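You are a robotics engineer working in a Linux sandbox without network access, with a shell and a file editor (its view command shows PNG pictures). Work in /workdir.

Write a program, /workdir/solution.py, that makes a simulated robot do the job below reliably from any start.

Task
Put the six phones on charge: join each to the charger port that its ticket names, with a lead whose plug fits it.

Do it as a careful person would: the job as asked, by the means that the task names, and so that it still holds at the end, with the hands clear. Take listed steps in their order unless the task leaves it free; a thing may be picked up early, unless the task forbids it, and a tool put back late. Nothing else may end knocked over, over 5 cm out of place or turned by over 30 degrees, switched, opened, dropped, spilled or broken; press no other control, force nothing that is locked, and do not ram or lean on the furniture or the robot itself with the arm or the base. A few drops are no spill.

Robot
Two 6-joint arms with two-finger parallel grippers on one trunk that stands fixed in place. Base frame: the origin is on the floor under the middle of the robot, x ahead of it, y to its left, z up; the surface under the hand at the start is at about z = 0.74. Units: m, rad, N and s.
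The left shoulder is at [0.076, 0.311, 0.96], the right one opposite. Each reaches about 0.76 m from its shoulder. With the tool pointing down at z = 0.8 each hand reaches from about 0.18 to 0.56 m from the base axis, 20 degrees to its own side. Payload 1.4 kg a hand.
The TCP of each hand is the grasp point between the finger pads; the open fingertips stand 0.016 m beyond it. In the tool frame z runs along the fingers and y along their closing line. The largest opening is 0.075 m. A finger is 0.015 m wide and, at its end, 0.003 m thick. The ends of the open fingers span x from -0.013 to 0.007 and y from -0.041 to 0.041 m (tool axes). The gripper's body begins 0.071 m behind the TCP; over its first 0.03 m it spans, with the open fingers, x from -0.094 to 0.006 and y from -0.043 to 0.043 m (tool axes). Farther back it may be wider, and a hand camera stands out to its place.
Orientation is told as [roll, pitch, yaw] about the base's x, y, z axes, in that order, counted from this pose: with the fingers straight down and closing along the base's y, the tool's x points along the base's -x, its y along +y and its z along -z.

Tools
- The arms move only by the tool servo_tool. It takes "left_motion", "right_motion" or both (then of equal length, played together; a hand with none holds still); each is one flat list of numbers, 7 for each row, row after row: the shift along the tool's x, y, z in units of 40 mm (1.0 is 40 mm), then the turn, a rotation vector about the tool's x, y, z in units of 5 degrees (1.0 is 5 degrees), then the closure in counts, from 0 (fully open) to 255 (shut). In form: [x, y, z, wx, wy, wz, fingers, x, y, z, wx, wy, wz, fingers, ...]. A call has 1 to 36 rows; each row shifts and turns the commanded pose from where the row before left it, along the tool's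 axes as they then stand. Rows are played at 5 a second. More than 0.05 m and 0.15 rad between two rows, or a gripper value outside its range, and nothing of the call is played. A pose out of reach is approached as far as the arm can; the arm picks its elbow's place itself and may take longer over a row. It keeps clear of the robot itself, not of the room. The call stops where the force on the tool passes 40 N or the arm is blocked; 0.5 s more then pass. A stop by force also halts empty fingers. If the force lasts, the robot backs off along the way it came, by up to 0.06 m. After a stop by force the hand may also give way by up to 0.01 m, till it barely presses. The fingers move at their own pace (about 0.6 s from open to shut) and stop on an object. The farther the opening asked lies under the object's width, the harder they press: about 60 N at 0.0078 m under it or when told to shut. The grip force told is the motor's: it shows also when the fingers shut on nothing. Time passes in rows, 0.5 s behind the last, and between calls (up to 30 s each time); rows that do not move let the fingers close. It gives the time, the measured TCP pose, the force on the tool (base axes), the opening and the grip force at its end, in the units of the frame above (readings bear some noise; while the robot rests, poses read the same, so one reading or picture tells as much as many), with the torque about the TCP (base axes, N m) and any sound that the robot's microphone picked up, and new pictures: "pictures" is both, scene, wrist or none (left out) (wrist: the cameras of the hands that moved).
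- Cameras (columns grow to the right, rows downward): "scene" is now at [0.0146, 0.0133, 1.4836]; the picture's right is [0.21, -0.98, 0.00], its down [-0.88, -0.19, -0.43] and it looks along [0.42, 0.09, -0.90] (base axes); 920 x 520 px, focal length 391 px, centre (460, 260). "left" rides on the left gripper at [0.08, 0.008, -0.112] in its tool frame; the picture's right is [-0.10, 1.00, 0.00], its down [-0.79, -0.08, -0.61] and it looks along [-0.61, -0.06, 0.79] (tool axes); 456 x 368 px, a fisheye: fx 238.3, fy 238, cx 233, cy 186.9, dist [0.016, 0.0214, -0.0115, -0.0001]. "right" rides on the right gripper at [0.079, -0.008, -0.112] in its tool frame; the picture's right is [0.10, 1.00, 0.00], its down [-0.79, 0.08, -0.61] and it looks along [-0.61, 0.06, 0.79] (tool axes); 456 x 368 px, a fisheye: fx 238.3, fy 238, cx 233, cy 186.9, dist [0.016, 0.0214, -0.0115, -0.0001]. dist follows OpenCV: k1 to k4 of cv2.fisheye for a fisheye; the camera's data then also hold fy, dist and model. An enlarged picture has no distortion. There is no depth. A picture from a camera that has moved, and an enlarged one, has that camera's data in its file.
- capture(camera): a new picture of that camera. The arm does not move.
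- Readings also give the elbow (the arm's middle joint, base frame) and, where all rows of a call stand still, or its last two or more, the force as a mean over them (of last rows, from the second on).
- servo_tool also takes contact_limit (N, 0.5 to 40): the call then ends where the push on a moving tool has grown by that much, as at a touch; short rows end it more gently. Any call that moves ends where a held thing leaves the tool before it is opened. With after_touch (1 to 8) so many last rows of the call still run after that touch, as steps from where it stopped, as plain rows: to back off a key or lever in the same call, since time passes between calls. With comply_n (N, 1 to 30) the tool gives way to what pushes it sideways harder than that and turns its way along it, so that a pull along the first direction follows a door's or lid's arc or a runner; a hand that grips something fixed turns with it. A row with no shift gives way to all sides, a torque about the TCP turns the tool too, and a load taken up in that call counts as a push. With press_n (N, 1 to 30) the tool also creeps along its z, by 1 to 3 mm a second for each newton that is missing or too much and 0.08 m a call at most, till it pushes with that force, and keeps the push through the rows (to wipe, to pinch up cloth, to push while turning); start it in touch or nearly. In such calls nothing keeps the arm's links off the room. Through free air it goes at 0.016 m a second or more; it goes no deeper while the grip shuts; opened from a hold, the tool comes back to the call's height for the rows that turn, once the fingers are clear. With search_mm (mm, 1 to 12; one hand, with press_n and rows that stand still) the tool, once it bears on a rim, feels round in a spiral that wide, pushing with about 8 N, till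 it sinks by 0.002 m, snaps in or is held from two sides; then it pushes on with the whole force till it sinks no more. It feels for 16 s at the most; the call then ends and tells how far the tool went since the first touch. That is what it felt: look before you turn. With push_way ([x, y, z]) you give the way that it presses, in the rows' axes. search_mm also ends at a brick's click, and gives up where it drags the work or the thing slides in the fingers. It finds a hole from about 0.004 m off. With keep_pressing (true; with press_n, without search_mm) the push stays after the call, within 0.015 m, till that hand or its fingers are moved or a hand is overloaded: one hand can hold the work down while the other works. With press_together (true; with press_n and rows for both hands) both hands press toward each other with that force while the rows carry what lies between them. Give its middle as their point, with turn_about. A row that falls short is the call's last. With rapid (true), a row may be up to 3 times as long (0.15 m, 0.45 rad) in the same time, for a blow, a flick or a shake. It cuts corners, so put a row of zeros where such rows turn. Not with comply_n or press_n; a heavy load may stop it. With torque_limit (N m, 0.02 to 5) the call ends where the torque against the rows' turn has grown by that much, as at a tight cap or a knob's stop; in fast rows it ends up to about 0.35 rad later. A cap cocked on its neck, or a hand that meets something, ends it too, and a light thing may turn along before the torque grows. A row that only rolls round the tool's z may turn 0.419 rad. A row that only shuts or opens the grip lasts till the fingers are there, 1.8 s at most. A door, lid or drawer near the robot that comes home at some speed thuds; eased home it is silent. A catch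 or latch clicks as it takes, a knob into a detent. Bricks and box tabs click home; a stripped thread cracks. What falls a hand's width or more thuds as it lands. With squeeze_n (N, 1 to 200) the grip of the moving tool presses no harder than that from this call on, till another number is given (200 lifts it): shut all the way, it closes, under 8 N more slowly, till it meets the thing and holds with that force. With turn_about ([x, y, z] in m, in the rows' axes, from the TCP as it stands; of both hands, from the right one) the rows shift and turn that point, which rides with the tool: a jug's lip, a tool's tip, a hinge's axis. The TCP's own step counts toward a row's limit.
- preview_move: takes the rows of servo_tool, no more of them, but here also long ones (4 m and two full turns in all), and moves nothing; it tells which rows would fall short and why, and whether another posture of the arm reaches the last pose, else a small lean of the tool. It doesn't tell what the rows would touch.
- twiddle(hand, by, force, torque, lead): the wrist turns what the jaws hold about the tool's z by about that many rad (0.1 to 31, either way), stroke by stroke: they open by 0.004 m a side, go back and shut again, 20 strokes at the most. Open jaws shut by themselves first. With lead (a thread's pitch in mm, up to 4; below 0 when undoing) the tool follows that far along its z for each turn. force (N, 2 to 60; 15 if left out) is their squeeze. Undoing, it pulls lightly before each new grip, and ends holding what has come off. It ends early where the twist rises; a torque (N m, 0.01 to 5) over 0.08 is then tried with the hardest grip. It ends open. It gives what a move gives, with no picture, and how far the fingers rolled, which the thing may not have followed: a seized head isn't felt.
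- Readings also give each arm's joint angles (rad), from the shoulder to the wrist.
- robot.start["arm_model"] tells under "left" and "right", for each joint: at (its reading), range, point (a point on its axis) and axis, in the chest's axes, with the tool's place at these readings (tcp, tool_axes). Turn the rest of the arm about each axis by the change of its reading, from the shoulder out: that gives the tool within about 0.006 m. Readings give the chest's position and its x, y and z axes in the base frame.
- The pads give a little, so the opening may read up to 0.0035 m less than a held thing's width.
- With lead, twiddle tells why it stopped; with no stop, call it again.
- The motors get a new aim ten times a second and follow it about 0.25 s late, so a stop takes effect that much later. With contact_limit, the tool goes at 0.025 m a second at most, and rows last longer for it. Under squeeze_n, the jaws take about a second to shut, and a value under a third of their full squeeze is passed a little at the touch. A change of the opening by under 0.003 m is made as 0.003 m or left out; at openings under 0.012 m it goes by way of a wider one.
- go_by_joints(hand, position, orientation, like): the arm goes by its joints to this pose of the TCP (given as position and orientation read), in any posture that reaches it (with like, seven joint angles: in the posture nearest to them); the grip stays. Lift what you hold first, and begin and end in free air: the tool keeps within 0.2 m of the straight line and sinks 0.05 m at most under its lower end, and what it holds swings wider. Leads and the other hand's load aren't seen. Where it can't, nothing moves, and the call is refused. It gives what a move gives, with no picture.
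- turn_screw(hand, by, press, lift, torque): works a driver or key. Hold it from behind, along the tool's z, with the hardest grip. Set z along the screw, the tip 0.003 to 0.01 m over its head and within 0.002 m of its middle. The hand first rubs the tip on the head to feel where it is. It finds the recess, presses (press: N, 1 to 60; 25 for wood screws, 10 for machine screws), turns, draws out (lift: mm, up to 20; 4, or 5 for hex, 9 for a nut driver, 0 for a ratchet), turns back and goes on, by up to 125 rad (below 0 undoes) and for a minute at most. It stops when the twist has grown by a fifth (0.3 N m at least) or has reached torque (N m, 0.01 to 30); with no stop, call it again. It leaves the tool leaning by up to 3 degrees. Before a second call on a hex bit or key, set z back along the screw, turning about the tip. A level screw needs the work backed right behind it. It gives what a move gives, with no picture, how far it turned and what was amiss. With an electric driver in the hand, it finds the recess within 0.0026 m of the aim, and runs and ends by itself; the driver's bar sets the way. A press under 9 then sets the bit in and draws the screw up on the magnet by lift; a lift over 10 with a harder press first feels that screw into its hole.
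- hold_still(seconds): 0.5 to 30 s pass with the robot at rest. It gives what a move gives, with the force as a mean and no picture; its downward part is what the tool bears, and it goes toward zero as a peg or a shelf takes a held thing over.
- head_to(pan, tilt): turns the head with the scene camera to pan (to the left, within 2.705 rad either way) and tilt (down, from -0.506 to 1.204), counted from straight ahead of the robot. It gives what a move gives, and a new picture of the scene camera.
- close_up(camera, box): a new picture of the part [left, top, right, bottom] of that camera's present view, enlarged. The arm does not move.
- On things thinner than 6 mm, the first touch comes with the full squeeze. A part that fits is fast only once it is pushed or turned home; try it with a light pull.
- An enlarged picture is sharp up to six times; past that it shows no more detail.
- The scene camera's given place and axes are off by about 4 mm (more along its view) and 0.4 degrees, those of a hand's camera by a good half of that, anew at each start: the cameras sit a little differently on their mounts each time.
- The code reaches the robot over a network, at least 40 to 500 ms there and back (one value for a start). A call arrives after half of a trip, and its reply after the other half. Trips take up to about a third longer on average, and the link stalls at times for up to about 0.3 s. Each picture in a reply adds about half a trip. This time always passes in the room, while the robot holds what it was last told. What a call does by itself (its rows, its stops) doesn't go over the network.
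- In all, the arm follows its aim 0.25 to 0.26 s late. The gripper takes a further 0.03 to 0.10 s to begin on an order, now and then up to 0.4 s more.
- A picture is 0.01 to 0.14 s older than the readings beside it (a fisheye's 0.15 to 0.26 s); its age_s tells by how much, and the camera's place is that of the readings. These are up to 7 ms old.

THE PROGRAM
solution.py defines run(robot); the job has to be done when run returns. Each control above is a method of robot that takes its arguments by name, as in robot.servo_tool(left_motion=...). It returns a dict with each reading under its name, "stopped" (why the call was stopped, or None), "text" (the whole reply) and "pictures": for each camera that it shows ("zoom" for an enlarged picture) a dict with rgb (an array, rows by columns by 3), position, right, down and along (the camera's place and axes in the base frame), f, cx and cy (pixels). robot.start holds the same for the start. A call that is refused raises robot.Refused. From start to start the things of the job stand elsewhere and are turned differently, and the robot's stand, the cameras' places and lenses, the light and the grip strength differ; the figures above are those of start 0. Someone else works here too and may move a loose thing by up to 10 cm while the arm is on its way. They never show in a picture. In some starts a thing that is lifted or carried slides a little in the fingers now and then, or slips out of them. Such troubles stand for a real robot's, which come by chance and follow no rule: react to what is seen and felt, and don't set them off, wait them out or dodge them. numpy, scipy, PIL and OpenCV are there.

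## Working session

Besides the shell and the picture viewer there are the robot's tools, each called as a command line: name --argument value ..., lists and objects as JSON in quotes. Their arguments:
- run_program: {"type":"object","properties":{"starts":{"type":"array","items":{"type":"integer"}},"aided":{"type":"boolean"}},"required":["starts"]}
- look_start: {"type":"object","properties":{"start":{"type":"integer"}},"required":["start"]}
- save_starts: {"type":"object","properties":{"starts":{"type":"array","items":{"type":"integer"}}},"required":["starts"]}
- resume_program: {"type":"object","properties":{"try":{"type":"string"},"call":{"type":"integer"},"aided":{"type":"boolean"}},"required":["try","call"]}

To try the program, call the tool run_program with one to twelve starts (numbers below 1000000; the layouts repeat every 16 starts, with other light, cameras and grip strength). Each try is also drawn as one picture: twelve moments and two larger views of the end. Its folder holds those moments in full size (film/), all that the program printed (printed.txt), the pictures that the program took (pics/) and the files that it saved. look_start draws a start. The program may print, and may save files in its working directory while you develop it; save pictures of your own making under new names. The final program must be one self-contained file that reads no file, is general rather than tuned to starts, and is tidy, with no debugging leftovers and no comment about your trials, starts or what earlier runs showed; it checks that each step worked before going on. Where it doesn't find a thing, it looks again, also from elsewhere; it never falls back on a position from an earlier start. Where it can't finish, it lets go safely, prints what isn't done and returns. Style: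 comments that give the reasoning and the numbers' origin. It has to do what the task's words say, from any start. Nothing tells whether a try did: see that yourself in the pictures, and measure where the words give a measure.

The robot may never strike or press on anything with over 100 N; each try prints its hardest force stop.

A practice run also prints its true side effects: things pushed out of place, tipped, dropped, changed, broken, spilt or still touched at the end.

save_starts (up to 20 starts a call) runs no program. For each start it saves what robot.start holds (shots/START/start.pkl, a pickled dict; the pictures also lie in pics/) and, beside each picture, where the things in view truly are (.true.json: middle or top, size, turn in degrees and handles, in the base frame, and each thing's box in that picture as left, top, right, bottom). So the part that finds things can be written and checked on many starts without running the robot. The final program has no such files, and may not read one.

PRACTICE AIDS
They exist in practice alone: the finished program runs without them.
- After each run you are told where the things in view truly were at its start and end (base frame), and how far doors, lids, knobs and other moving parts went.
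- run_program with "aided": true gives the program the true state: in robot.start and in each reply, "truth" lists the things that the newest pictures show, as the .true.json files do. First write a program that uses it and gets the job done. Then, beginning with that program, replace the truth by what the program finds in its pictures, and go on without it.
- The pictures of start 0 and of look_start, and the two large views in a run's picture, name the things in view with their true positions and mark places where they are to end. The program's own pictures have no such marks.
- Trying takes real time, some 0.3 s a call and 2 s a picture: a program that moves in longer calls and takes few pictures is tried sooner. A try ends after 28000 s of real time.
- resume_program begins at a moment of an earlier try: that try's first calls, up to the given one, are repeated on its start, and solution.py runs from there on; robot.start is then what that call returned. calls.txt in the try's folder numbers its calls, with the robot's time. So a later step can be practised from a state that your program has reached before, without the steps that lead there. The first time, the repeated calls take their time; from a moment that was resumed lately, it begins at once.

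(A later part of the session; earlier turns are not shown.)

```bash
cd /workdir; cat src/h_job.py
```

```text
# ---------------------------------------------------------------- the job

MAT_SPOTS = [(-125, 215, 0), (-125, -215, 0), (-310, 200, 0), (-310, -200, 0)]  # four enlarged pictures show the mat
TRIES = 20   # for each port
LEG = 235.0  # a lead between two ports forms a V with legs of this length, from 40 mm before each port
LOOP = 60.0  # and they are shorter by this much where its ends have changed sides, which throws a loop


def leg(port, bend_y, length):
    """Points about 1 mm apart along a cord that hangs from a port and runs to a bend on the mat."""
    out, aside = port.place - 40 * X, bend_y - port.place[1]
    bend = out + (-np.sqrt(max(length ** 2 - aside ** 2, 0)), aside, 0)
    return np.vstack([np.linspace(port.place, out, 40), np.linspace(out, bend, int(length))])


def cover(points, plug):
    """How much cords, given by a point for each mm, are in the way at a plug: 1 for one that
    lies across it, and more for one that lies along it, as the fingers cannot get past that."""
    x, y, _ = (carry(inverse(plug.footing()), points)).T
    return np.exp(-((x - 4) / 40) ** 2 - (y / 25) ** 2).sum() / 44


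def trailed(chain, shifts):
    """Where a limp chain of points comes to lie when its first is moved by each of the shifts: each follows the last."""
    chains, lengths = np.tile(chain, (len(shifts), 1, 1)), np.linalg.norm(np.diff(chain, axis=0), axis=1)
    for _ in range(10):
        chains[:, 0] += shifts / 10
        for k, length in enumerate(lengths):
            link = chains[:, k + 1] - chains[:, k]
            chains[:, k + 1] = chains[:, k] + link * length / (np.linalg.norm(link, axis=1, keepdims=True) + 1e-9)
    return chains


class Job:
    def __init__(self, robot):
        self.head = Head(robot)
        self.hands = [Hand(robot, side) for side in ("left", "right")]
        self.table = None
        self.leads = {}         # colour: the two ports that it is to join
        self.looped = {}        # colour: whether its ends have to change sides for that
        self.tries = Counter()  # by port
        self.reasons = {}       # port: what last went wrong with it
        self.letdowns = []      # places at which a plug or a cord could not be taken
        self.snapped = {}       # port: the colour of the plug that was heard to go home in it
        self.suspects = []      # ports whose plugs may have come loose
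        self.nudges = Counter()  # by port: how often its plug was pushed home again
        self.busy = None        # the hand that is not parked

    def look(self):
        self.table = Table([self.head.zoom(spot, 460) for spot in MAT_SPOTS], self.head.station)
        SHOW('image', 'plan', flatten(self.table.views, lattice(np.arange(-330.0, 60), np.arange(-460.0, 460), 5))[::-1, ::-1])

    def share_out(self):
        """Give each phone a lead that fits it, so that the leads have the least way to go."""
        self.look()
        cost, sides = np.zeros((2, len(COLOURS), len(self.head.jobs)))
        for i, colour in enumerate(COLOURS):
            found = {kind: self.table.sightings(colour, kind) for kind in SHAPES}
            DBG(colour, {kind: [round(float(plug.quality), 2) for plug in found[kind]] for kind in found})
            for j, (phone, port) in enumerate(self.head.jobs):
                for wide, plug in product(found["wide"][:1], found[phone.kind]):
                    if np.linalg.norm(plug.middle - wide.middle) > 15:
                        way = (plug.middle[1] - phone.place[1]) ** 2 + (wide.middle[1] - port.place[1]) ** 2
                        if way / 3000 ** 2 - plug.quality < cost[i, j]:
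                            cost[i, j] = way / 3000 ** 2 - plug.quality
                            sides[i, j] = (plug.middle - wide.middle)[1] * (phone.place - port.place)[1]
        leads, jobs = linear_sum_assignment(cost)
        self.leads = {list(COLOURS)[i]: self.head.jobs[j] for i, j in zip(leads, jobs)}
        self.looped = {list(COLOURS)[i]: sides[i, j] < 0 for i, j in zip(leads, jobs)}
        DBG({colour: job[0].name for colour, job in self.leads.items()})
        return cost[leads, jobs].max() < -0.8

    def check_ports(self):
        """Note which plugs are still in their ports. A plug pops as its catch lets go, so that each
        pop which no empty port accounts for makes suspects of those that aren't seen to be straight and home."""
        pops = sum(hand.heard.pop("pop", 0) for hand in self.hands)
        doubts = {}
        for port, colour in self.snapped.items():
            plug = self.table.at_port(port, colour)
            DBG('at', port.name, plug, '%.2f x %.1f a %.1f' % (plug.quality, plug.pose[0, 3], heading(plug.pose) / DEG))
            if self.table.gapes(port):
                if port.colour: DBG('NOTE lost', port.name, plug)
                port.colour, pops = None, pops - bool(port.colour)
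            elif plug.quality > 0.6:
                if not port.colour: DBG('NOTE back', port.name, plug)
                port.colour = colour
                # A plug that is home is seen to within half a millimetre and 3 degrees. One
                # that a springy cord keeps askew is not pushed home over and over.
                doubts[port] = max(-plug.pose[0, 3], abs(heading(plug.pose)) / (7 * DEG))
                if doubts[port] > 1 + 0.5 * self.nudges[port]:
                    self.suspects.append(port)
            else:  # another cord may cover it, and a black plug hardly shows before a dark cradle
                doubts[port] = 0.6
        if pops > 0:
            self.suspects = sorted((port for port in doubts if doubts[port] > 0.5), key=doubts.get)
        self.suspects = [port for port in dict.fromkeys(self.suspects) if port.colour and self.tries[port] < TRIES]

    @contextmanager
    def noting(self, place):
        """Remember where the fingers got nothing, so that the next try is made in another way."""
        try:
            yield
        except Setback:
            self.letdowns.append(place)
            raise

    def letdowns_at(self, place):
        return sum(np.linalg.norm(place - other) < 12 for other in self.letdowns)

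    def loose_plugs(self, table):
        """For each empty port the best sighting of its plug."""
        plugs = {}
        for colour, ports in self.leads.items():
            taken = []
            for port in sorted(ports, key=lambda port: port.kind != "wide"):  # a wide plug passes for any other
                seen = [plug for plug in ([] if port.colour else table.sightings(colour, port.kind))
                        if all(np.linalg.norm(plug.middle - other.middle) > 15 for other in taken)]
                for plug in seen:
                    plug.quality -= 0.12 * self.letdowns_at(plug.middle)
                if seen:
                    plugs[port] = max(seen, key=lambda plug: plug.quality)
                    taken.append(plugs[port])
        return plugs

    def look_again(self, plug, port):
        """Look for a port's plug with the hands' cameras, which see past other cords and in another light."""
        seen = [plug] if plug else []
        for hand in sorted(self.hands, key=lambda hand: -hand.sign * port.place[1]):
            if all(plug.quality < 1 for plug in seen):
                self.busy = hand
                plugs = self.loose_plugs(Table(hand.overlook(), self.head.station))
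                DBG('NOTE again', hand.side, *[(p.middle.round()[:2], round(heading(p.pose) / DEG), round(float(p.quality), 2)) for p in seen + [plugs[port]] * (port in plugs)] if port in plugs else [])
                seen += [plugs[port]] if port in plugs else []
        if not seen:
            self.tries[port] += 5  # looking changes nothing on the mat
            raise Setback("its plug was not found")
        return max(seen, key=lambda plug: plug.quality)

    def course(self, colour, loose, plugs):
        """Where a lead will lie when all but its loose ends are in. With one end in, the cord
        runs straight back from the port, as far as the other plug lets its bend come along."""
        ends = self.leads[colour]
        if all((port in loose) == (port in plugs) for port in ends):
            return self.table.cords[colour]
        if loose:
            (free,), (fast,) = loose, set(ends) - loose
            y = plugs[free].middle[1]
            return leg(fast, y + np.clip(fast.place[1] - y, -150, 150), LEG)
        middle = np.mean([port.place[1] for port in ends])
        return np.vstack([leg(port, middle, LEG - LOOP * self.looped[colour]) for port in ends])

    def next_port(self, plugs):
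        """The first step of the order in which the plugs are least hemmed in when their turn comes."""
        solids = {port: self.head.station.plug_in(port) for port in plugs}
        above = {port: {other for other in plugs if other is not port
                        and clearance(plug.grasp(), plug.shape.width + SPARE, solids[other]) < 3}
                 for port, plug in plugs.items()}
        on_top = {port: self.table.lying_on(plug) for port, plug in plugs.items()}
        near = {port: ramp(plug.middle[0], -100, -30) for port, plug in plugs.items()}

        @cache
        def effect(colour, loose, port):
            """How much a lead with these ends loose covers a port's plug, and what else speaks against taking it."""
            plug, points = plugs[port], self.course(colour, loose, plugs)
            if colour != plug.colour:  # leads that lie on its cord get dragged along; half done ones get plaited
                dragged = ramp(on_top[port][colour], 0, 3) * sum(0.5 + near[end] for end in loose)
                return cover(points, plug), dragged + 0.1 * (len(loose) == 1) * (1 + sum(near[end] for end in loose))
            if points is self.table.cords[colour]:
                return 0, 0
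            return cover(points, plug), 0.5 * near[port]  # the second plug creeps forward

        def trouble(port, todo):
            """Plugs near the station count most, as there is least room, and none at all under another plug."""
            covered, other = map(sum, zip(*(effect(colour, todo & set(ends), port) for colour, ends in self.leads.items())))
            return covered * (1 + covered) / 2 * (1 + near[port]) + other + 10 * bool(above[port] - todo)

        @cache
        def least(todo):
            return min((trouble(port, todo) + least(todo - {port}) for port in todo), default=0)

        todo, turn = frozenset(plugs), min(self.tries[port] // 6 for port in plugs)  # after six tries the others go first
        DBG('plan %.1f' % least(todo))
        return min((port for port in plugs if self.tries[port] // 6 == turn),
                   key=lambda port: trouble(port, todo) + least(todo - {port}) + 0.01 * trouble(port, todo))

    def approach(self, plug, clutter, askew):
        """Where the fingers can land clear of everything, how far they then have to slide the plug back
        to shed the cords that lie across its nose, and the room that they have."""
        opening, solids = plug.shape.width + SPARE, self.head.station.obstacles()
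        # Close to the station they take it farther back, at a flatter angle, and more squarely to the face.
        for back, flatter, squarer in ((0, 0, 0), (2, 5, 0), (4, 10, 0), (5, 10, 12)):
            skew = np.clip(-heading(plug.pose) / DEG, -max(squarer, askew), max(squarer, askew))
            plug.hold = rigid(-back * X) @ turned(Z, skew * DEG) @ turned(Y, (askew / 3 - flatter) * DEG)
            if clearance(plug.grasp(), opening - 4, solids) > 1:
                break
        options = []
        for landing in range(-42, 22, 3):
            tool = plug.grasp(landing)
            firm = min(clearance(pose, opening - 4, solids) for pose in (tool, plug.grasp()))
            room = min(clearance(tool, opening, clutter), 7) if firm > 1 else firm - 10
            options.append((room - abs(landing) / 15, landing, room))
        _, landing, room = max(options)
        nose = GRIP_AT * plug.shape.length + plug.shape.tip + 8
        x, y, _ = carry(inverse(plug.footing()), clutter).T
        across = x[(x > landing) & (x < nose) & (np.abs(y) < plug.shape.width / 2 + 3)]
        return landing, nose - across.min(initial=nose), room

    def tow(self, plug, cord, clutter):
        """Draw a plug that is hemmed in back by its cord, to where there is room for the fingers. They take
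        the nearest free stretch of the cord and go a way that stays clear of the others."""
        solids = self.head.station.obstacles()
        clutter = clutter[np.linalg.norm(clutter - plug.middle, axis=1) < 320]

        def room(place, opening):
            firm = clearance(grasp_pose(place), opening, solids)
            return min(clearance(grasp_pose(place), opening, clutter), 5) if firm > 2 else -np.inf

        def outcome(tail, front):
            """What the plug's new place is worth: the fingers should have room, and the plug face the station."""
            yaw = np.arctan2(*(front - tail)[1::-1])
            place = rigid(front + GRIP_AT * (tail - front)) @ turned(Z, yaw)
            free = np.mean([room(place @ rigid(aside * Y), plug.shape.width + SPARE) for aside in (-6, 0, 6)])
            return 1.5 * max(free, -8) - max(abs(yaw) / DEG - 45, 0) / 5

        body, options = carry(plug.footing(), np.outer((GRIP_AT - 1, GRIP_AT), plug.shape.length * X)), []
        for count, facing in product(range(2, len(cord)), (0, np.pi)):
            start = cord[count] @ turned(Z, facing)
            taking = room(start, CORD + SPARE) - 3 * self.letdowns_at(start[:3, 3])
            if taking < -1.5:
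                continue
            # Next to the plug the cord is too stiff to be drawn sideways.
            pulls = [pull for pull in product(range(-125, 126, 25), (45, 80)) if abs(pull[0]) <= 10 + 10 * count]
            shifts = np.array([-length * (cord[count] @ turned(Z, angle * DEG))[:3, 0] for angle, length in pulls])
            chains = trailed(np.vstack([[place[:3, 3] for place in cord[count:1:-3]], body]), shifts)
            for (angle, length), shift, chain in zip(pulls, shifts, chains):
                way = [rigid(shift * part) @ start for part in (0, 0.3, 0.6, 1)]
                passing = np.mean([room(place, CORD + SPARE) for place in way[1:]])
                overruns = any(np.linalg.norm(place[:3, 3] - plug.middle) < 20 for place in way[1:])
                effort = count / 3 + abs(angle) / 25 + length / 30 + facing + 20 * overruns
                options.append((2 * taking + passing + outcome(*chain[-2:]) - effort, way, shift))
        for worth, way, shift in sorted(options, key=lambda option: -option[0])[:150]:
            for hand in sorted(self.hands, key=lambda hand: -hand.sign * way[0][1, 3]):
                if worth > -np.inf and all(hand.can_grasp(grasp_pose(place)) for place in way):
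                    DBG('NOTE tow', hand.side, way[0][:3, 3].round()[:2], shift.round()[:2], round(worth))
                    self.busy = hand
                    with self.noting(way[0][:3, 3]):
                        hand.tow(way[0], shift)
                    return True
        return False

    def choose_grasp(self, plug, port, clutter):
        """A wrist cannot roll all the way round. So a plug that points away is taken askew, for the pads to turn it
        into line, or else from its nose. Returns the plug as it is to be taken, the approach and the hands that can."""
        options = []
        for cost, way, askew in ((0, plug, 0), (1, plug, 15), (2, plug, 28), (6, plug.about_face(), 0)):
            taken = copy(way)
            landing, slide, room = self.approach(taken, clutter, askew)
            hands = [hand for hand in self.hands
                     if all(hand.can_grasp(taken.grasp(ahead)) for ahead in (landing, 0, -slide))]
            cost += 3 * (not any(hand.can_serve(port) for hand in hands)) + 10 * (not hands)
            options.append((cost, taken, (landing, slide, room), hands))
            if cost == 0:
                break
        return min(options, key=lambda option: option[0])[1:]

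    def connect(self, plug, port):
        """Plug in a plug, or else bring it into a better place for the next try."""
        if not plug or plug.quality < 1 and port in self.reasons:
            plug = self.look_again(plug, port)
        cord = self.table.cord_behind(plug)
        clutter = self.table.clutter(plug, cord)
        taken, (landing, slide, room), hands = self.choose_grasp(plug, port, clutter)
        from_nose = taken.pose[:3, 0] @ plug.pose[:3, 0] < 0
        DBG('MOVE', plug, plug.middle.round()[:2], round(heading(plug.pose) / DEG), port.name, [hand.side[0] for hand in hands], 'q%.2f' % plug.quality, 'land %d slide %.0f room %.0f' % (landing, slide, room), 'REVERSED' * bool(from_nose), 'HOLD%d/%d' % (-taken.hold[0, 3], heading(taken.hold) / DEG) if np.any(taken.hold != np.eye(4)) else '')
        # A plug that is hemmed in is towed on two tries out of three, one that points away on one.
        barred, tries = not hands or room < -8, self.tries[port]
        hemmed_in = room < 1 or self.letdowns_at(plug.middle)
        averted = from_nose or abs(heading(plug.pose)) > 80 * DEG and not any(hand.can_serve(port) for hand in hands)
        if (barred or (tries % 3 if hemmed_in else averted and tries % 3 == 0)) and self.tow(plug, cord, clutter):
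            return
        with self.noting(plug.middle):
            if barred:
                raise Setback(f"neither the {plug} nor its cord can be reached")
            side = plug.middle[1] + port.place[1]
            self.busy = max(hands, key=lambda hand: (hand.can_serve(port), hand.sign * side))
            self.busy.pick(taken, landing, slide, wary=tries < 15)
        if from_nose:
            headings = np.copysign(np.arange(140, 90, -10), heading(taken.pose))  # turned as far as the wrist goes
            self.busy.put_down(self.table.clear_spots(plug.colour, plug.middle[1]), headings, run_up=-60)
        elif not self.busy.can_serve(port):  # it is laid out for the other hand
            DBG('NOTE handed over')
            self.busy.put_down(self.table.clear_spots(plug.colour, port.place[1]))
        else:
            self.busy.insert(port)
            self.snapped[port] = port.colour

    def reseat(self, plug, port):
        self.busy = max(self.hands, key=lambda hand: (hand.can_serve(port), hand.sign * port.place[1]))
        DBG('MOVE', plug, 'reseat', port.name, [self.busy.side])
        self.nudges[port] += 1
        if self.busy.reseat(plug, port):
            self.suspects.clear()

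    def attempt(self, step, plug, port):
        """Run one step, and leave the hand empty and parked whatever comes of it."""
        self.tries[port] += 1
        self.busy = None
        try:
            step(plug, port)
        except Setback as setback:
            DBG('SETBACK', setback)
            self.reasons[port] = setback
            if self.busy and self.busy.plug and not port.colour:
                with suppress(Setback):
                    self.busy.put_down(self.table.clear_spots(self.busy.plug.colour, port.place[1]))
        if self.busy:
            self.busy.withdraw()

    def prepare(self):
        for hand in self.hands:
            hand.park()
        if not any(self.head.survey() and self.share_out() for _ in range(3)):
            raise Setback("the charger, six phones and their leads were not all found")
        for hand in self.hands:
            try:
                hand.calibrate(self.head)
            finally:
                hand.withdraw()

    def work(self):
        while True:
            self.look()
            self.check_ports()
            if self.suspects:
                port = self.suspects.pop()
                self.attempt(self.reseat, self.table.at_port(port, port.colour), port)
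                continue
            empty = [port for ports in self.leads.values() for port in ports if not port.colour and self.tries[port] < TRIES]
            if not empty:
                return
            plugs = {port: plug for port, plug in self.loose_plugs(self.table).items() if port in empty}
            port = self.next_port(plugs) if plugs else empty[0]
            self.attempt(self.connect, plugs.get(port), port)


def run(robot):
    job = Job(robot)
    try:
        job.prepare()
        job.work()
    except Setback as setback:
        print("Not done:", setback)
    for phone, port in job.head.jobs:
        reasons = [str(job.reasons.get(end, "no plug went in")) for end in (phone, port) if not end.colour]
        if reasons:
            print(f"Not done: {phone.name} is not joined to {port.name} ({'; '.join(reasons)}).")
    DBG('DONE', len(job.head.station.filled()))
```

```bash
cd /workdir; cat src/g_hand.py
```

```text
# ---------------------------------------------------------------- handling a plug

CLEAR = 110.0    # height of the TCP on its way across the table
CARRY = 70.0     # and with a plug, so as to lift little of the lead
SPARE = 14.0     # the fingers come down open by this much more than what they are to take
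CORD = 4.0       # a cord's thickness
LOOK = 13.0      # at this height the fingertips are just over the plugs on the mat
PLOUGH = 5.0     # at this height the fingertips pass over a cord on the mat, where lower down they would drag it
RUB = 3.5        # N, the push under which the tip is rubbed over a port
JAB = 7.0        # N more after each stroke, so that a tip which has caught goes in before it is rubbed out again
HOME = 21.0      # N, the push that seats every kind of plug; from about 26 N the arm counts as blocked
# The pads fix a plug sideways. The mat gives its height and pitch at the grasp, but it may slide later.
AT_GRASP = spread((4, 0.3, 1.2), (3, 3, 1.5))
AFTER_CARRYING = spread((3, 0.3, 2.5), (3, 5, 1.5))


def swung(pose, point, turn):
    """A pose turned about a point."""
    return rigid(point) @ turn @ rigid(-point) @ pose


def raised(pose, height):
    return rigid(Z * (height - pose[2, 3])) @ pose


class Hand(Arm):
    """An arm at work: picks a plug off the mat, keeps track of how it sits, and plugs it in."""

    def __init__(self, robot, side):
        super().__init__(robot, side)
        self.station = None
        self.eye = None      # where the head camera is
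        self.mat = None      # the mat's colour in this hand's camera
        self.plug = None     # what the fingers hold, its pose in the camera's frame
        self.grasped = None  # that pose as it was at the grasp
        self.leaning = 1     # the side to which a plug was last leant over

    def calibrate(self, head):
        """Look at the station from all round, so that the filter learns the arm's errors. The first look takes
        in a phone, as the charger's row of ports fits just as well when it is shifted by one."""
        def sees_station(place, yaw, aim, width=240):
            self.move(hand_pose(mirror * place, self.sign * yaw * DEG, TILT))
            return self.locate(self.look(mirror * (10, aim, 35), width), self.station, least_share=0.8)

        def sees_fingertips(place):
            if not sees_station(place, 0, 0):
                return False
            view = self.look(carry(self.pose, (0, 0, 10)), 110)
            self.locate(view, self.station)
            return self.find_fingertips(view)

        self.station, self.foot, self.eye = head.station, head.correction, head.overview.pose[:3, 3]
        mirror = np.array([1, self.sign, 1])
        for y in (125, 200, 90, 260):
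            self.forget()
            self.move(hand_pose(mirror * (-150, 200, 130), 0, TILT), hold=0)
            if (sees_station((-120, y, 80), 0, y, 300)
                    and any(sees_fingertips(place) for place in ((-50, 0, 56), (-44, 17, 54), (-52, 34, 60)))
                    and sees_station((-60, 250, 60), 0, 250)
                    and sees_station((-140, 200, 60), -35, 60)
                    and sees_station((-130, 60, 60), 35, 170)):
                break
        else:
            raise Setback(f"the {self.side} hand's camera does not find the station")
        # The mat is what is grey under the hand; leads cover a good part of it.
        view = self.look(mirror * (10, 170, 35), 240)
        level = self.pose @ rigid(turn=FINGERS_DOWN) @ turned(Y, TILT)
        under = carry(level, lattice(np.arange(80), np.arange(-60, 60), 0))
        colours = flatten([view], under * (1, 1, 0)).reshape(-1, 3)
        colours = colours[colours.any(1)]
        tint = np.abs(colours @ OPPONENTS) / colours.mean(1)
        self.mat = np.median(colours[tint <= max(0.2, np.percentile(tint, 20))], axis=0)
        DBG('mat', self.mat)

    def overlook(self):
        """Pictures of this hand's side of the mat, from a place at which the fingers hide none of it."""
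        self.move(hand_pose((-170, 170 * self.sign, 230), 0, 0))
        self.locate(self.look((10, 170 * self.sign, 35), 500), self.station)
        views = [self.look((x, y * self.sign, 0), 300) for x, y in product((-80, -220), (-60, 130, 320))]
        self.park()
        return views

    def can_grasp(self, tool):
        return all(self.reaches(raised(tool, height)) for height in (15, CARRY))

    def can_serve(self, port):
        return self.reaches(grasp_pose(rigid(port.place + (-18, 0, -4))))

    def hover(self, goal, opening, height):
        """Come from the side to a height above a pose, and take the bearings there."""
        self.park()
        self.closure = 255 * (1 - opening / FULL_OPENING)
        self.move(raised(goal, CLEAR), raised(goal, height))
        ahead = carry(goal, FINGERTIP) * (1, 1, 0) + (50, 0, 30)
        self.locate(self.look(ahead, 260), self.station)

    def find(self, plug, error, maybe_propped=False):
        """Correct a plug's pose, which may be off by some mm, with the hand's camera. The head camera
        takes it to lie flat, but other cords may prop up all of it, or its tail, along that line of sight."""
        view = self.look(plug.middle, 70)
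        sight = (self.eye - plug.middle) @ plug.pose[:3, :3] / (self.eye - plug.middle)[2]
        ways = block_diag([sight], [np.cross(sight, X) / plug.shape.length, X * DEG])

        def fit(*propped):  # mm of the whole, mm more of the tail, degrees of roll
            doubt = spread((error, error, 1.2), (3, 3, 5)) + any(propped) * ways.T @ np.diag([2, 3, 10]) ** 2 @ ways
            pose, _, share = fit_plug(view, self.mat, plug.colour, plug.kind, plug.pose @ motion(propped @ ways), doubt,
                                      (2 * error, 1.3 * error, 0.7 * error, 1, 0.6), self.fingers())
            return share - 0.12 * any(propped), pose

        fits = [fit(0, 0, 0)]
        if maybe_propped and fits[0][0] < 0.7:
            fits += [fit(whole, tail, roll) for whole, tail, roll in product((0, 4, 9), (-4, 0, 6, 12), (0, -20, 20))
                     if whole + tail >= 0]
            if max(share for share, _ in fits) < 0.55 and plug.kind != "pin":  # it may have rolled on its side
                fits += [fit(whole, tail, roll) for whole, tail, roll in product((3, 8), (0, 6), (-50, 50, 90))]
        share, pose = max(fits, key=lambda pair: pair[0])
        DBG('see', plug, 'share %.2f' % share, as_six(inverse(plug.pose) @ pose) / np.r_[1, 1, 1, [DEG] * 3], 'first %.2f' % fits[0][0])
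        SHOW('seen', view, pose, plug)
        if share < 0.35:
            raise Setback(f"the {plug} is not where it was seen")
        plug.pose = pose

    def land(self, goal):
        """Bring the fingertips down. Where they are to be on the mat, touching it gets their height right."""
        if carry(goal, FINGERTIP)[2] > 1:
            DBG('NOTE propped', carry(goal, FINGERTIP)[2].round(1))
            self.move(goal, speed=8)
        else:
            self.move(rigid(-2 * Z) @ goal, speed=8, hold=0)
            self.press(rigid(-2 * Z) @ goal, FINGERTIP, [-2 * Z], hold=2)
        DBG('down', as_six(inverse(goal) @ self.pose) / np.r_[1, 1, 1, [DEG] * 3], 'z', carry(self.pose, FINGERTIP)[2])

    def pick(self, plug, landing, slide, wary):
        """Take a plug off the mat. To get past other cords the fingers may land so far ahead of their
        place and plough to it, and then slide the plug back by so much before they lift it."""
        self.hover(plug.grasp(landing), plug.shape.width + SPARE, 52)
        self.find(plug, 3, maybe_propped=True)
        self.move(rigid(LOOK * Z) @ plug.grasp(landing))
        self.find(plug, 1.5)
        self.move(rigid(LOOK * Z) @ plug.grasp(landing))
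        if landing:
            self.move(rigid(PLOUGH * Z) @ plug.grasp(landing), rigid(PLOUGH * Z) @ plug.grasp(), speed=8)
            self.find(plug, 3)
        self.land(plug.grasp())
        self.close_on(plug)
        self.lift(slide, wary)

    def reseat(self, plug, port):
        """Take a plug that may have come loose in its port, and push it home again. It is not
        pulled out first, as that would drag the phone along. Returns whether it snapped in."""
        plug.pose = rigid(port.place + X * min(plug.pose[0, 3], 0)) @ turned(Z, heading(plug.pose) * (plug.quality > 0.6))
        goal = plug.grasp()
        self.hover(goal, plug.shape.width + 9, CARRY)  # the neighbours leave no more room
        self.move(rigid(12 * Z) @ goal)
        self.locate(self.look(port.place, 230), self.station)
        self.move(rigid(12 * Z) @ goal, goal, speed=5)
        self.close_on(plug)
        snapped = self.drive_home(port, (0, 3))
        self.let_go()
        return snapped

    def close_on(self, plug):
        shape = plug.shape
        self.grip(0)
        DBG('grip', self.opening)
        # A plug that has rolled on its side is taken all the same: laid down elsewhere, it rolls back.
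        if not shape.height - 3 < self.opening < shape.width + 0.5:
            raise Setback(f"the fingers closed on something else than the {plug}")
        # The pads centre the plug and turn it into line with them; the fingertips are level with its underside.
        hand = self.pose
        spot = carry(hand, carry(inverse(hand), plug.middle) * (1, 0, 1))
        on_mat = plug.footing()[2, 3] == 0
        spot[2] = carry(hand, FINGERTIP)[2] + shape.height / 2 + on_mat * abs(plug.pitch) * shape.length / 2
        yaw = np.arctan2(-hand[0, 1], hand[1, 1])
        lying = rigid(spot) @ turned(Z, yaw) @ turned(Y, plug.pitch) @ rigid(-shape.middle)
        self.plug = Plug(plug.colour, plug.kind, inverse(self.camera(self.errors)) @ lying)
        self.grasped = self.plug.pose

    def on_its_side(self):
        return self.opening < self.plug.shape.width - 2.6  # the pads give by about a millimetre

    def check_for_cord(self, view, *stretches):
        """Give up if another lead shows on each of these stretches of the held plug's top (shares of its length)."""
        shape, areas = self.plug.shape, []
        for stretch in stretches:
            top = corners(-shape.length * np.array(stretch), (0.7 - shape.width / 2, shape.width / 2 - 0.7), [shape.height / 2])
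            areas.append(strange_area(view, self.mat, self.plug.colour, carry(self.held(), top), self.fingers()))
        DBG('strange', np.round(areas))
        if min(areas) > 5.5 and not self.on_its_side():  # a cord makes up 7 square mm or more, shade up to 4
            raise Setback(f"a cord is caught on the {self.plug}")

    def lift(self, slide, wary):
        """Slide the plug back by so much and lift it. A cord that lies along it between the fingers, or stays
        on its nose, would be pulled out of its port; a wary hand then puts the plug back."""
        start, rear, front = self.pose, (0.72, 0.4), (0.4, 0)
        slid = rigid(PLOUGH * Z - slide * np.cross(start[:3, 1], Z)) @ start
        try:
            view = self.measure(AT_GRASP)
            self.grasped = self.plug.pose
            if wary:
                self.check_for_cord(view, rear, front)
            self.move(slid, rigid(12 * Z) @ slid, speed=12)
            if wary:
                self.check_for_cord(self.measure(AFTER_CARRYING), front)
            self.move(raised(slid, CARRY), speed=20, hold=2)
        except Setback:
            self.move(rigid(PLOUGH * Z) @ start, start, speed=10, hold=0)
            self.let_go()
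            raise

    def tow(self, footing, shift):
        """Take a cord at a place and draw it along the mat, so that its plug trails after it."""
        goal = grasp_pose(footing)
        self.hover(goal, CORD + SPARE, 52)
        self.move(rigid(LOOK * Z) @ goal)
        self.land(goal)
        self.grip(CORD - 2)
        DBG('NOTE tow grip', self.opening, self.squeeze)
        try:
            if not 1 < self.squeeze < 11:  # one cord is held with 4 to 9 N
                raise Setback("the fingers did not close on one cord")
            pose = rigid(PLOUGH * Z) @ self.pose
            self.move(pose, rigid(shift) @ pose, speed=10)
        finally:
            self.grip(CORD + SPARE)

    def held(self):
        """The held plug's pose in the station frame."""
        return self.camera(self.errors) @ self.plug.pose

    def holding_at(self, pose):
        """The tool pose that puts the held plug at a pose."""
        return pose @ inverse(self.held()) @ self.pose

    def measure(self, doubt):
        """Find how the plug sits in the fingers, and return the picture. A knock may have tipped it or the cord's
        twist rolled it. A pin plug is round to the touch and may sit at any roll, which doesn't matter."""
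        plug, shape = self.plug, self.plug.shape
        view = self.look(carry(self.held(), shape.middle), 45)
        guess = view.pose @ self.grasped

        def fit(roll, pitch):
            start = guess @ swung(turned(X, roll * DEG), -GRIP_AT * shape.length * X, turned(Y, pitch * DEG))
            wider = doubt + spread(0, (8 * bool(roll), 0, 0))
            pose, _, share = fit_plug(view, self.mat, plug.colour, plug.kind, start, wider,
                                      (4, 2.5, 1.5, 0.8, 0.5, 0.5), self.fingers(0.1), shaded=True)
            return share - 0.1 * bool(pitch or roll and plug.kind != "pin"), pose

        rolls = (0, -22, 22, 45) if plug.kind == "pin" else (0, -12, 12, -24, 24)
        fits = [fit(roll, 0) for roll in rolls[:4 if plug.kind == "pin" else 1]]
        if max(share for share, _ in fits) < 0.75:
            fits += [fit(roll, pitch) for roll, pitch in product(rolls, (0, -10, 10, 20))]
        plug.quality, pose = max(fits, key=lambda pair: pair[0])
        DBG('in hand share %.2f' % plug.quality, as_six(inverse(guess) @ pose) / np.r_[1, 1, 1, [DEG] * 3], 'first %.2f' % fits[0][0])
        SHOW('held', view, pose, plug)
        if plug.kind == "pin":
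            pose = pose @ turned(X, -as_six(inverse(guess) @ pose)[3])
        plug.pose = inverse(view.pose) @ pose
        return view

    def tip(self, port):
        """Where the held plug's tip is, counted from a port's mouth."""
        return carry(self.held(), self.plug.shape.tip * X) - port.place

    def sight(self, port, width):
        """Take the bearings at a port, from what shows past the held plug. Returns whether the station is in place."""
        shape = self.plug.shape
        view = self.look(port.place if width > 100 else carry(self.held(), (-5, 0, 3)), width)
        both = np.array([-1, 1])
        body = corners((-shape.length - 15, 1), both * (shape.width / 2 + 1), both * (shape.height / 2 + 0.3))
        return self.locate(view, self.station, [carry(self.held(), solid) for solid in (body, shape.metal)], least=7)

    def at_port(self, port, x, y=0.0, z=0.0):
        """The tool pose that holds the plug straight with its tip so far from a port's mouth."""
        return self.holding_at(rigid(port.place + (x - self.plug.shape.tip, y, z)))

    def lean(self, goal, forces, towards=None):
        """Press with the held plug's tip."""
        point = carry(inverse(self.pose) @ self.held(), self.plug.shape.tip * X)
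        return self.press(goal, point, forces, towards)

    def scrub(self, port, half_width, top):
        """Rub the tip up the face in a zigzag under a light push, till it is read at a height. It is
        tapered, so that it drops into the mouth where it passes within a millimetre, and then stays there."""
        forward, sideways, upwards, high = RUB, {1: 0.8, -1: -0.8}, 0.0, 0
        for count, z in enumerate(np.arange(-2.6, top + 3, 0.6)):
            side = (-1) ** count
            y, force = side * half_width, np.array([forward, sideways[side], upwards])
            forces = force + np.outer((0, 0, 0.5, 1, 1, 0.5, 0), JAB * X)
            if not self.lean(self.at_port(port, 0.5, y, z), forces, self.at_port(port, 0.5, y, z + 1.5)):
                return
            tip = self.tip(port)
            DBG('scrub %.1f %.1f' % (y, z), tip, force)
            # The forces make up for the tip's friction and for what the joints' lag is off by.
            sideways[side] = np.clip(sideways[side] + 0.15 * (y - tip[1]), -2.5, 2.5)
            upwards = np.clip(upwards + 0.15 * (z - tip[2]), -2.5, 2.5)
            forward = min(forward + 0.8 * (tip[0] < -1), 2 * RUB)
            high += tip[2] > top and z > top - 1
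            if tip[0] > 4.5 or high == 2:
                return

    def push(self, port, depth, force, rock=0):
        """Push along a port, or pull, and ease off again, all in one call: a pause under load counts as blocked.
        Meanwhile the plug may be rocked about the mouth by some degrees, which frees a tip that is wedged."""
        phases = np.pad(np.arange(16 if rock else 1) * np.pi / 4, (7, 3))
        shares = np.r_[np.linspace(1 / 6, 1, 7), np.ones(len(phases) - 10), 0.7, 0.35, 0.05]
        turns = rock * DEG * (np.outer(-np.sin(phases), Y) + np.outer(np.sin(phases / 2) / 2, Z))
        goals = [swung(self.at_port(port, depth), port.place, motion(np.r_[0, 0, 0, turn])) for turn in turns]
        self.lean(goals, np.outer(force * shares, X))
        DBG('pushed', force, rock, self.tip(port))

    def drive_home(self, port, rocks):
        """Push till the port's catch snaps, which is the proof that the plug is fast, or till it
        shows that the tip is not in the mouth. Returns whether it snapped."""
        self.heard["snap"] = 0
        for count, rock in enumerate(rocks):
            self.push(port, self.plug.shape.tip - 2, HOME + count, rock)
            if self.heard["snap"] or self.tip(port)[0] < 3.5:
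                break
        DBG('RESULT', self.plug, 'rock', rock, self.tip(port), bool(self.heard["snap"]))
        return bool(self.heard["snap"])

    def back_out(self, port):
        """Draw the tip straight out: rising with it still in would lift a phone out of its cradle."""
        for pull in (3, 6, 10, 15):
            if self.tip(port)[0] > 3.5:
                self.push(port, -2, -pull, 3)
        self.move(self.at_port(port, -15, 0, -1), speed=8)

    def present(self, port):
        """Hold the plug up short of its port, and check that it sits so that the hand can take it home."""
        shape = self.plug.shape
        y = self.sign * max(self.sign * port.place[1], -30)  # the far ports are at the end of the arm's reach
        self.move(hand_pose((-105, y, CARRY), 0, 15 * DEG))
        self.jump(self.command)
        if self.on_its_side():
            raise Setback(f"the {self.plug} is on its side or has slipped")
        self.measure(AFTER_CARRYING)
        home = self.at_port(port, shape.tip)
        top = CHARGER_TOP if port in self.station.charger else PHONE_TOP
        face = lattice(0, np.arange(-20, 21) + port.place[1], top)
        DBG('room', clearance(home, self.opening, face), 'tilt', np.arcsin(home[0, 2]) / DEG, 'roll', np.arcsin(home[2, 1]) / DEG)
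        # Tilted by more than 48 degrees, the hand has its camera down among the cords.
        if not (self.plug.quality > 0.3 and 15 * DEG < np.arcsin(home[0, 2]) < 48 * DEG
                and self.reaches(home, 0.3) and clearance(home, self.opening, face) > 0):
            raise Setback(f"the {self.plug} sits badly in the fingers")

    def insert(self, port):
        """Plug in what the fingers hold. The arm bends under the push, so that a tip in the mouth is read
        a little above it; each further attempt rubs a wider band, and up to another height."""
        usual = {"wide": 0.5, "small": 0.7, "pin": 1.5}[port.kind]
        for attempt, top in enumerate(usual + np.array([0, 1.3, -0.5, 2.5])):
            self.present(port)
            self.move(self.at_port(port, -35, 0, 15), self.at_port(port, -12, 0, 0))
            self.sight(port, 230)
            self.move(self.at_port(port, -4, 1.5 * self.sign, -2.5), speed=6)
            seen = self.sight(port, 70)
            DBG('before', self.tip(port))
            self.move(self.at_port(port, -1, 0, -3), hold=0)
            self.scrub(port, 2.5 + 0.4 * attempt, top)
            if self.drive_home(port, (0, 3, 5, 7)):
                port.colour = self.plug.colour
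                self.let_go()
                return
            self.back_out(port)
            if not seen and port in self.station.phones:  # a phone that rides on its cradle's posts is shoved back in
                DBG('NOTE shove')
                self.move(self.at_port(port, -20, 8, 7), speed=8)
                self.lean(self.at_port(port, 0, 8, 7), np.outer((1, 2, 3, 4, 5, 5, 3, 0), X))
                self.move(self.at_port(port, -20, 8, 7), speed=8)
        raise Setback(f"the {self.plug} does not go into {port.name}")

    def put_down(self, spots, headings=(0, -40, 40), run_up=0):
        """Lay the held plug on the mat, at the first spot and with the first heading that are within reach.
        A run-up along that heading makes its cord trail straight, so that it doesn't swing the plug round again.
        A plug that is on its side is leant over till it falls flat, to the left and the right by turns."""
        self.leaning *= -1
        lean = self.on_its_side() * self.leaning
        back = rigid(-25 * X * (self.held()[0, 3] > -25)) @ self.pose  # it may stick in a port
        way = [back, raised(back, 18)] * bool(self.held()[2, 3] > 12)
        for spot, angle in product(spots, headings) if way else ():
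            footing = rigid(spot + (2 + 3 * abs(lean)) * Z) @ turned(Z, angle * DEG)
            goal = grasp_pose(footing @ turned(X, 30 * DEG * lean))
            behind = rigid(-run_up * footing[:3, 0]) @ goal
            if self.can_grasp(goal) and self.can_grasp(behind):
                way = [back, raised(back, CARRY), raised(behind, CARRY), raised(behind, 35), raised(goal, 35), goal]
                break
        try:
            if way:
                self.move(*way, speed=20)
        except Setback:  # the lead is snagged and doesn't reach that far
            self.move(raised(self.pose, 18), hold=0)
        self.let_go()

    def let_go(self):
        """Open no wider than needed, as the cradles' posts stand close by, and rise off the plug."""
        self.plug = None
        self.press(self.pose, FINGERTIP, [0 * X])
        self.grip(self.opening + 6)
        self.move(rigid((-5, 0, 30)) @ self.pose, speed=10, hold=0)

    def withdraw(self):
        """Get clear with empty fingers, from wherever the hand is."""
        self.plug = None
        if self.closure == 255:
            self.grip(self.opening + 6)
        self.play([rigid(Z * max(0, CLEAR - self.pose[2, 3]) - 10 * X) @ self.command], hold=0)
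        self.grip(40)  # wide enough to drop a cord that clings
        self.park()
```

```bash
cd /workdir; cat src/e_arm.py
```

```text
# ---------------------------------------------------------------- the arms

JOINTS = [0, 1, 3, 4, 5, 6]  # the third entry of the readings is no joint
FINGERS_DOWN = np.diag([-1.0, 1, -1])
# How far friction and sag leave each joint behind its command, going up and going down (rad).
LAG_UP = np.array([0.0065, 0.019, 0.011, 0.017, 0.012, 0.009])
LAG_DOWN = np.array([0.005, 0.027, 0.014, 0.014, 0.012, 0.008])
STIFFNESS = 1000 * np.array([80, 80, 80, 10, 10, 10.0])  # of the joints' servos, measured (N mm/rad)
FULL_OPENING = 75.0
FINGERTIP = np.array([5.8, 0, 16.0])  # the fingers end at their rear edge (tool frame)
# A finger is a wedge with a flat back at x = 6.5: its front edge and its thickness at four levels of z.
FINGER = np.array([(1, 3.6, 16), (-22, 8.5, -3), (-30, 13, -14), (-85, 45, -70)])
# What sets the true hand off the read one: the joints' zeros and scales, their play, the arm's foot
# and the camera's mount. The spreads add up to the millimetres and degrees that the task states.
ZERO, SCALE, PLAY, FOOT, MOUNT = (slice(k, k + 6) for k in range(0, 30, 6))
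ERROR_SPREAD = np.r_[np.array([0.6, 0.9, 0.9, 2.2, 2.0, 3.0]) * DEG, [0.015] * 6, [0.002] * 3, [0.003] * 3,
                     [7.0] * 3, [1.0 * DEG] * 3, [2.3] * 3, [0.25 * DEG] * 3]
MIDDLE_POSTURE = np.array([0, 0.9, 1.6, 0.5, 1.57, 0])


def hand_pose(point, yaw, tilt):
    """A tool pose with the fingers tilted forward from straight down, then turned about the vertical."""
    return rigid(point) @ turned(Z, yaw) @ turned(Y, -tilt) @ rigid(turn=FINGERS_DOWN)


def clearance(tool, opening, points):
    """How far points stay outside the two fingers and the gap between them."""
    x, y, z = carry(inverse(tool), points).T
    front, thick = (np.interp(-z, -FINGER[:, 2], FINGER[:, k]) for k in (0, 1))
    return np.max([front - x, x - 6.5, np.abs(y) - opening / 2 - thick, z - 16], axis=0).min(initial=np.inf)


class Chain:
    """An arm's kinematics in the base frame, as its readings have them."""

    def __init__(self, start, side):
        model = start["arm_model"][side]
        chest = rigid(1000 * np.array(start["chest position"]),
                      Rotation.from_matrix(np.transpose(start["chest axes"])).as_matrix())
        axes = np.array(model["axis"])[JOINTS] @ chest[:3, :3].T
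        self.axes = axes / np.linalg.norm(axes, axis=1, keepdims=True)
        self.points = carry(chest, 1000 * np.array(model["point"])[JOINTS])
        self.rest = np.array(model["at"])[JOINTS]
        self.limits = np.array(model["range"])[JOINTS]
        self.tool = chest @ rigid(1000 * np.array(model["tcp"]),
                                  Rotation.from_matrix(np.transpose(model["tool_axes"])).as_matrix())

    def forward(self, joints):
        """The tool's pose and its Jacobian."""
        pose, axes, points = np.eye(4), [], []
        turns = Rotation.from_rotvec(self.axes * (joints - self.rest)[:, None]).as_matrix()
        for axis, point, turn in zip(self.axes, self.points, turns):
            axes.append(pose[:3, :3] @ axis)
            points.append(carry(pose, point))
            pose = pose @ rigid(point - turn @ point, turn)
        pose = pose @ self.tool
        return pose, np.vstack([np.cross(axes, pose[:3, 3] - np.array(points)).T, np.transpose(axes)])

    def solve(self, goal, joints):
        """The joints nearest to the given ones that put the tool at the goal, or None."""
        for _ in range(25):
            pose, jacobian = self.forward(joints)
            error = np.r_[goal[:3, 3] - pose[:3, 3], as_six(goal @ inverse(pose))[3:]]
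            step = np.linalg.lstsq(jacobian, error, rcond=None)[0]
            if np.abs(step).max() < 1e-6:
                return joints
            joints = np.clip(joints + step * min(1, 0.4 / np.abs(step).max()), *self.limits.T)
        return None


class Arm:
    """One arm, moved in the station frame. A Kalman filter learns from every picture of the station
    how the true hand differs from the read one; moves lead the goal by the joints' known lag."""

    def __init__(self, robot, side):
        self.robot, self.side = robot, side
        self.sign = 1 if side == "left" else -1
        self.chain = Chain(robot.start, side)
        self.foot = np.eye(4)  # the base frame in the station frame
        self.forget()
        self.joints = self.chain.rest
        self.heard = Counter()
        self.read(robot.start)
        self.command = self.reading
        self.closure = 0.0
        self.lens = robot.start["pictures"][side]
        self.mount = inverse(self.reading) @ camera_pose(self.lens)

    def forget(self):
        self.errors, self.doubt = np.zeros(30), np.diag(ERROR_SPREAD ** 2)

    def read(self, reply):
        turn = Rotation.from_euler("xyz", reply[self.side + "_orientation"]).as_matrix() @ FINGERS_DOWN
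        self.opening, self.squeeze = 1000 * reply[self.side + "_grip_width"], reply[self.side + "_grasp_force"]
        self.heard.update(sound for sound in ("snap", "pop") if sound in str(reply.get("heard")))
        if reply.get("heard"): DBG('heard', reply["heard"])
        self.follow(rigid(1000 * np.array(reply[self.side + "_position"]), turn),
                    np.array(reply[self.side + "_joint angles"])[JOINTS])

    def follow(self, reading, roughly):
        self.reading = reading
        joints = self.chain.solve(reading, roughly)  # the pose is told more finely than the angles
        joints = roughly if joints is None else joints
        # What a picture showed of a joint's play fades as that joint moves on.
        fade = np.ones(30)
        fade[PLAY] = np.exp(-np.abs(joints - self.joints) / 0.015)
        self.errors = self.errors * fade
        self.doubt = self.doubt * np.outer(fade, fade) + np.diag((1 - fade ** 2) * ERROR_SPREAD ** 2)
        self.joints = joints

    def base(self, errors):
        shoulder = self.chain.points[0]
        return self.foot @ rigid(shoulder) @ motion(errors[FOOT]) @ rigid(-shoulder)

    def true_pose(self, errors):
        joints = self.joints + errors[ZERO] + errors[PLAY] + errors[SCALE] * (self.joints - MIDDLE_POSTURE)
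        return self.base(errors) @ self.chain.forward(joints)[0]

    @property
    def pose(self):
        return self.true_pose(self.errors)

    def joints_for(self, goal, near=None):
        """The readings at which the true tool is at a goal, or None if it is out of reach."""
        errors = self.errors
        joints = self.chain.solve(inverse(self.base(errors)) @ goal, MIDDLE_POSTURE if near is None else near)
        if joints is None:
            return None
        return (joints - errors[ZERO] - errors[PLAY] + errors[SCALE] * MIDDLE_POSTURE) / (1 + errors[SCALE])

    def reaches(self, goal, bend=0.5):
        """Whether the goal leaves every joint room to correct and to push, and the elbow bent by so much."""
        joints = self.joints_for(goal)
        return joints is not None and joints[2] > bend and np.abs(joints - self.chain.limits.T).min() > 0.12

    def play(self, commands, hold=1):
        """Run through commanded poses (base frame). Returns whether no stop ended it."""
        rows = []
        for command in commands:
            six = as_six(inverse(self.command) @ command)
            count = int(max(np.linalg.norm(six[:3]) / 48, np.linalg.norm(six[3:]) / 0.145)) + 1  # a row's limits
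            for k in range(count, 0, -1):
                following = between(self.command, command, 1 / k)
                six = as_six(inverse(self.command) @ following)
                rows.append([*(six[:3] / 40), *(six[3:] / (5 * DEG)), self.closure])
                self.command = following
        rows += [[0] * 6 + [self.closure]] * hold
        for k in range(0, len(rows), 36):
            motion_rows = np.ravel(rows[k:k + 36]).astype(float).tolist()
            reply = self.robot.servo_tool(**{self.side + "_motion": motion_rows})
            self.read(reply)
            if reply["stopped"]:
                DBG('stopped:', reply["stopped"])
                self.command = self.reading  # a stop drops what was commanded
                return False
        return True

    def lead(self, joints, travel):
        """The joint commands that leave the arm at `joints` after this travel."""
        way = np.clip(travel / 0.003, -1, 1)
        return joints + (LAG_UP - LAG_DOWN) / 2 + way * (LAG_UP + LAG_DOWN) / 2

    def move(self, *goals, speed=30.0, hold=3):
        """Take the true tool through the goals along straight lines, at about so many mm a row.
        It slows down towards the end, as the links ring after a sudden stop."""
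        commands, pose, joints = [], self.pose, self.joints
        for goal in goals:
            six = as_six(inverse(pose) @ goal)
            count = int(max(np.linalg.norm(six[:3]) / speed, np.linalg.norm(six[3:]) / 0.11)) + 1
            parts = np.arange(1, count + 1) / count
            if goal is goals[-1]:
                parts = np.r_[parts[:-1], 1 - np.array([0.5, 0.2, 0.05, 0]) / count]
            for part, share in zip(parts, np.diff(parts, prepend=0)):
                following = self.joints_for(between(pose, goal, part), joints)
                if following is None:
                    raise Setback("out of reach")
                commands.append(self.chain.forward(self.lead(following, (following - joints) / share))[0])
                joints = following
            pose = goal
        if not self.play(commands, hold):
            raise Setback("the arm was stopped")
        # A free arm settles within 11 mm. It is so soft that a snag shows here long before it shows in the force.
        if hold and np.linalg.norm(self.pose[:3, 3] - pose[:3, 3]) > 15:
            raise Setback("the arm was held back")

    def press(self, goals, point, forces, towards=None, hold=0):
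        """Lean on something at a point of the tool with one force after the other, at one goal or at one
        for each. Each joint is commanded past the goal by what its soft servo needs for its share of the
        force, and by its lag on the way from the present pose to the goal, or on to another pose."""
        commands = []
        for goal, force in zip(np.broadcast_to(goals, (len(forces), 4, 4)), forces):
            joints, aim = (self.joints_for(pose, self.joints) for pose in (goal, goal if towards is None else towards))
            if joints is None or aim is None:
                raise Setback("out of reach")
            pose, jacobian = self.chain.forward(joints)
            load = force @ self.foot[:3, :3]
            torques = np.r_[load, np.cross(pose[:3, :3] @ point, load)] @ jacobian
            commands.append(self.chain.forward(self.lead(joints, aim - self.joints) + torques / STIFFNESS)[0])
        return self.play(commands, hold)

    def grip(self, opening):
        self.closure = float(np.clip(255 * (1 - opening / FULL_OPENING), 0, 255))
        self.play([], hold=2)

    def jump(self, pose):
        """Go to a pose in free air (base frame). Unlike rows, this sets the command outright."""
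        angles = Rotation.from_matrix(pose[:3, :3] @ FINGERS_DOWN).as_euler("xyz")
        joints = self.chain.solve(pose, MIDDLE_POSTURE)
        joints = self.joints if joints is None else joints
        try:
            reply = self.robot.go_by_joints(hand=self.side, position=(pose[:3, 3] / 1000).tolist(),
                                            orientation=angles.tolist(), like=np.insert(joints, 2, 0).tolist())
        except self.robot.Refused:
            DBG('NOTE refused')
            self.play([pose], hold=2)
            return
        self.read(reply)
        if reply["stopped"]: DBG('stopped:', reply["stopped"])
        self.command = self.reading if reply["stopped"] else pose

    def park(self):
        """High and to the side, where the head camera sees past the arm."""
        self.jump(hand_pose((250, 500 * self.sign, 1000), 0, 0))

    def camera(self, errors):
        return self.true_pose(errors) @ self.mount @ motion(errors[MOUNT])

    def look(self, point, width):
        """An enlarged picture from the hand's camera that is about so many mm wide at a point."""
        seen = carry(inverse(self.camera(self.errors)), point)
        lens, size = self.lens, np.array(self.lens["rgb"].shape[1::-1])
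        angle = np.arctan2(np.linalg.norm(seen[:2]), seen[2])
        radius = lens["f"] * angle * (1 + np.dot(lens["dist"], angle ** np.arange(2, 10, 2)))
        middle = (lens["cx"], lens["cy"]) + radius * seen[:2] / np.linalg.norm(seen[:2])
        half = np.clip(lens["f"] * np.arctan(width / 2 / np.linalg.norm(seen)), size[0] / 12, size[1] / 2)
        middle = np.clip(middle, half, size - half)
        reply = self.robot.close_up(camera=self.side, box=[int(v) for v in np.r_[middle - half, middle + half]])
        view = View(reply["pictures"]["zoom"])
        self.follow(view.told @ inverse(self.mount), self.joints)
        view.pose = self.camera(self.errors)
        return view

    def fingers(self, spare=0.5):
        """Convex solids that hold the two fingers, with so many mm to spare (station frame)."""
        pose, solids = self.pose, []
        for sign in (1, -1):
            levels = [corners((front, 6.5), sign * (self.opening / 2 + np.array([0.5 - spare, thick + spare])), [z])
                      for front, thick, z in FINGER + np.outer((1, 0, 0, 0), Z * spare)]
            solids += [carry(pose, np.vstack(levels[k:k + 2])) for k in range(3)]
        return solids

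    def locate(self, view, station, hidden=(), least=25, least_share=0.55):
        """Correct the arm's model by the station's edges in a picture just taken, if enough of them fit."""
        before = self.camera(self.errors)
        slopes = np.transpose([as_six(self.camera(self.errors + step) @ inverse(before)) / 1e-5
                               for step in 1e-5 * np.eye(30)])
        doubt = slopes @ self.doubt @ slopes.T
        spare = 0.5 if self.doubt[MOUNT, MOUNT][0, 0] < 1 else 4  # wider till the camera's mount is known
        left, count, share = station.locate(view, doubt, self.fingers(spare) + list(hidden))
        good = count >= least and share > least_share
        if good:
            gain = self.doubt @ slopes.T @ np.linalg.inv(doubt)
            for _ in range(3):  # the first corrections are too large to be linear
                self.errors = self.errors + gain @ as_six(view.pose @ inverse(self.camera(self.errors)))
            self.doubt = self.doubt - gain @ (doubt - left) @ gain.T
        view.pose = self.camera(self.errors)
        SHOW('locate', self, view, station, hidden, before, doubt, count, share)
        return good

    def find_fingertips(self, view):
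        """Correct the camera's mount by where the dark fingertips end before a light ground."""
        misses, slopes = [], []
        for sign in (1, -1):
            tip = FINGERTIP + Y * sign * (self.opening / 2 + 2.15)
            down = np.cross(Y, tip - self.mount[:3, 3])
            down /= np.linalg.norm(down)
            grid = lattice(np.arange(-14, 9, 0.1), np.arange(-11, 11, 0.1), 0)
            points = tip + grid[..., :1] * down + grid[..., 1:2] * Y
            grey = flatten([view], carry(self.pose, points)).mean(2)
            dark = cv2.morphologyEx((grey < np.percentile(grey, [3, 70]).mean()).astype(np.uint8),
                                    cv2.MORPH_OPEN, np.ones((12, 12)))
            labels, _ = ndimage.label(dark)
            if not labels[0].any():
                return False
            rows, columns = np.nonzero(labels == np.bincount(labels[0])[1:].argmax() + 1)
            end = columns[rows > rows.max() - 10]
            SHOW('image', 'tip', np.dstack([grey] * 3) + 40 * (labels > 0)[..., None] * X)
            if rows.max() > len(grey) - 10 or not 20 < np.ptp(end) < 60:  # the end is 3 mm thick
                return False
            found = points[rows.max(), int(end.mean())]
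            for way in (down, Y):
                across = np.cross(np.cross(tip - self.mount[:3, 3], way), tip - self.mount[:3, 3])
                across /= np.linalg.norm(across)
                misses.append(across @ (tip - found))
                lever, across = carry(inverse(self.mount), tip), across @ self.mount[:3, :3]
                slopes.append(np.r_[np.zeros(MOUNT.start), across, np.cross(lever, across)])
        slopes = np.array(slopes)
        gain = self.doubt @ slopes.T @ np.linalg.inv(slopes @ self.doubt @ slopes.T + 0.15 ** 2 * np.eye(4))
        self.errors, self.doubt = self.errors + gain @ misses, self.doubt - gain @ slopes @ self.doubt
        DBG('tips', self.side, np.array(misses), 'mount', self.errors[MOUNT][:3], self.errors[MOUNT][3:] / DEG)
        return True
```

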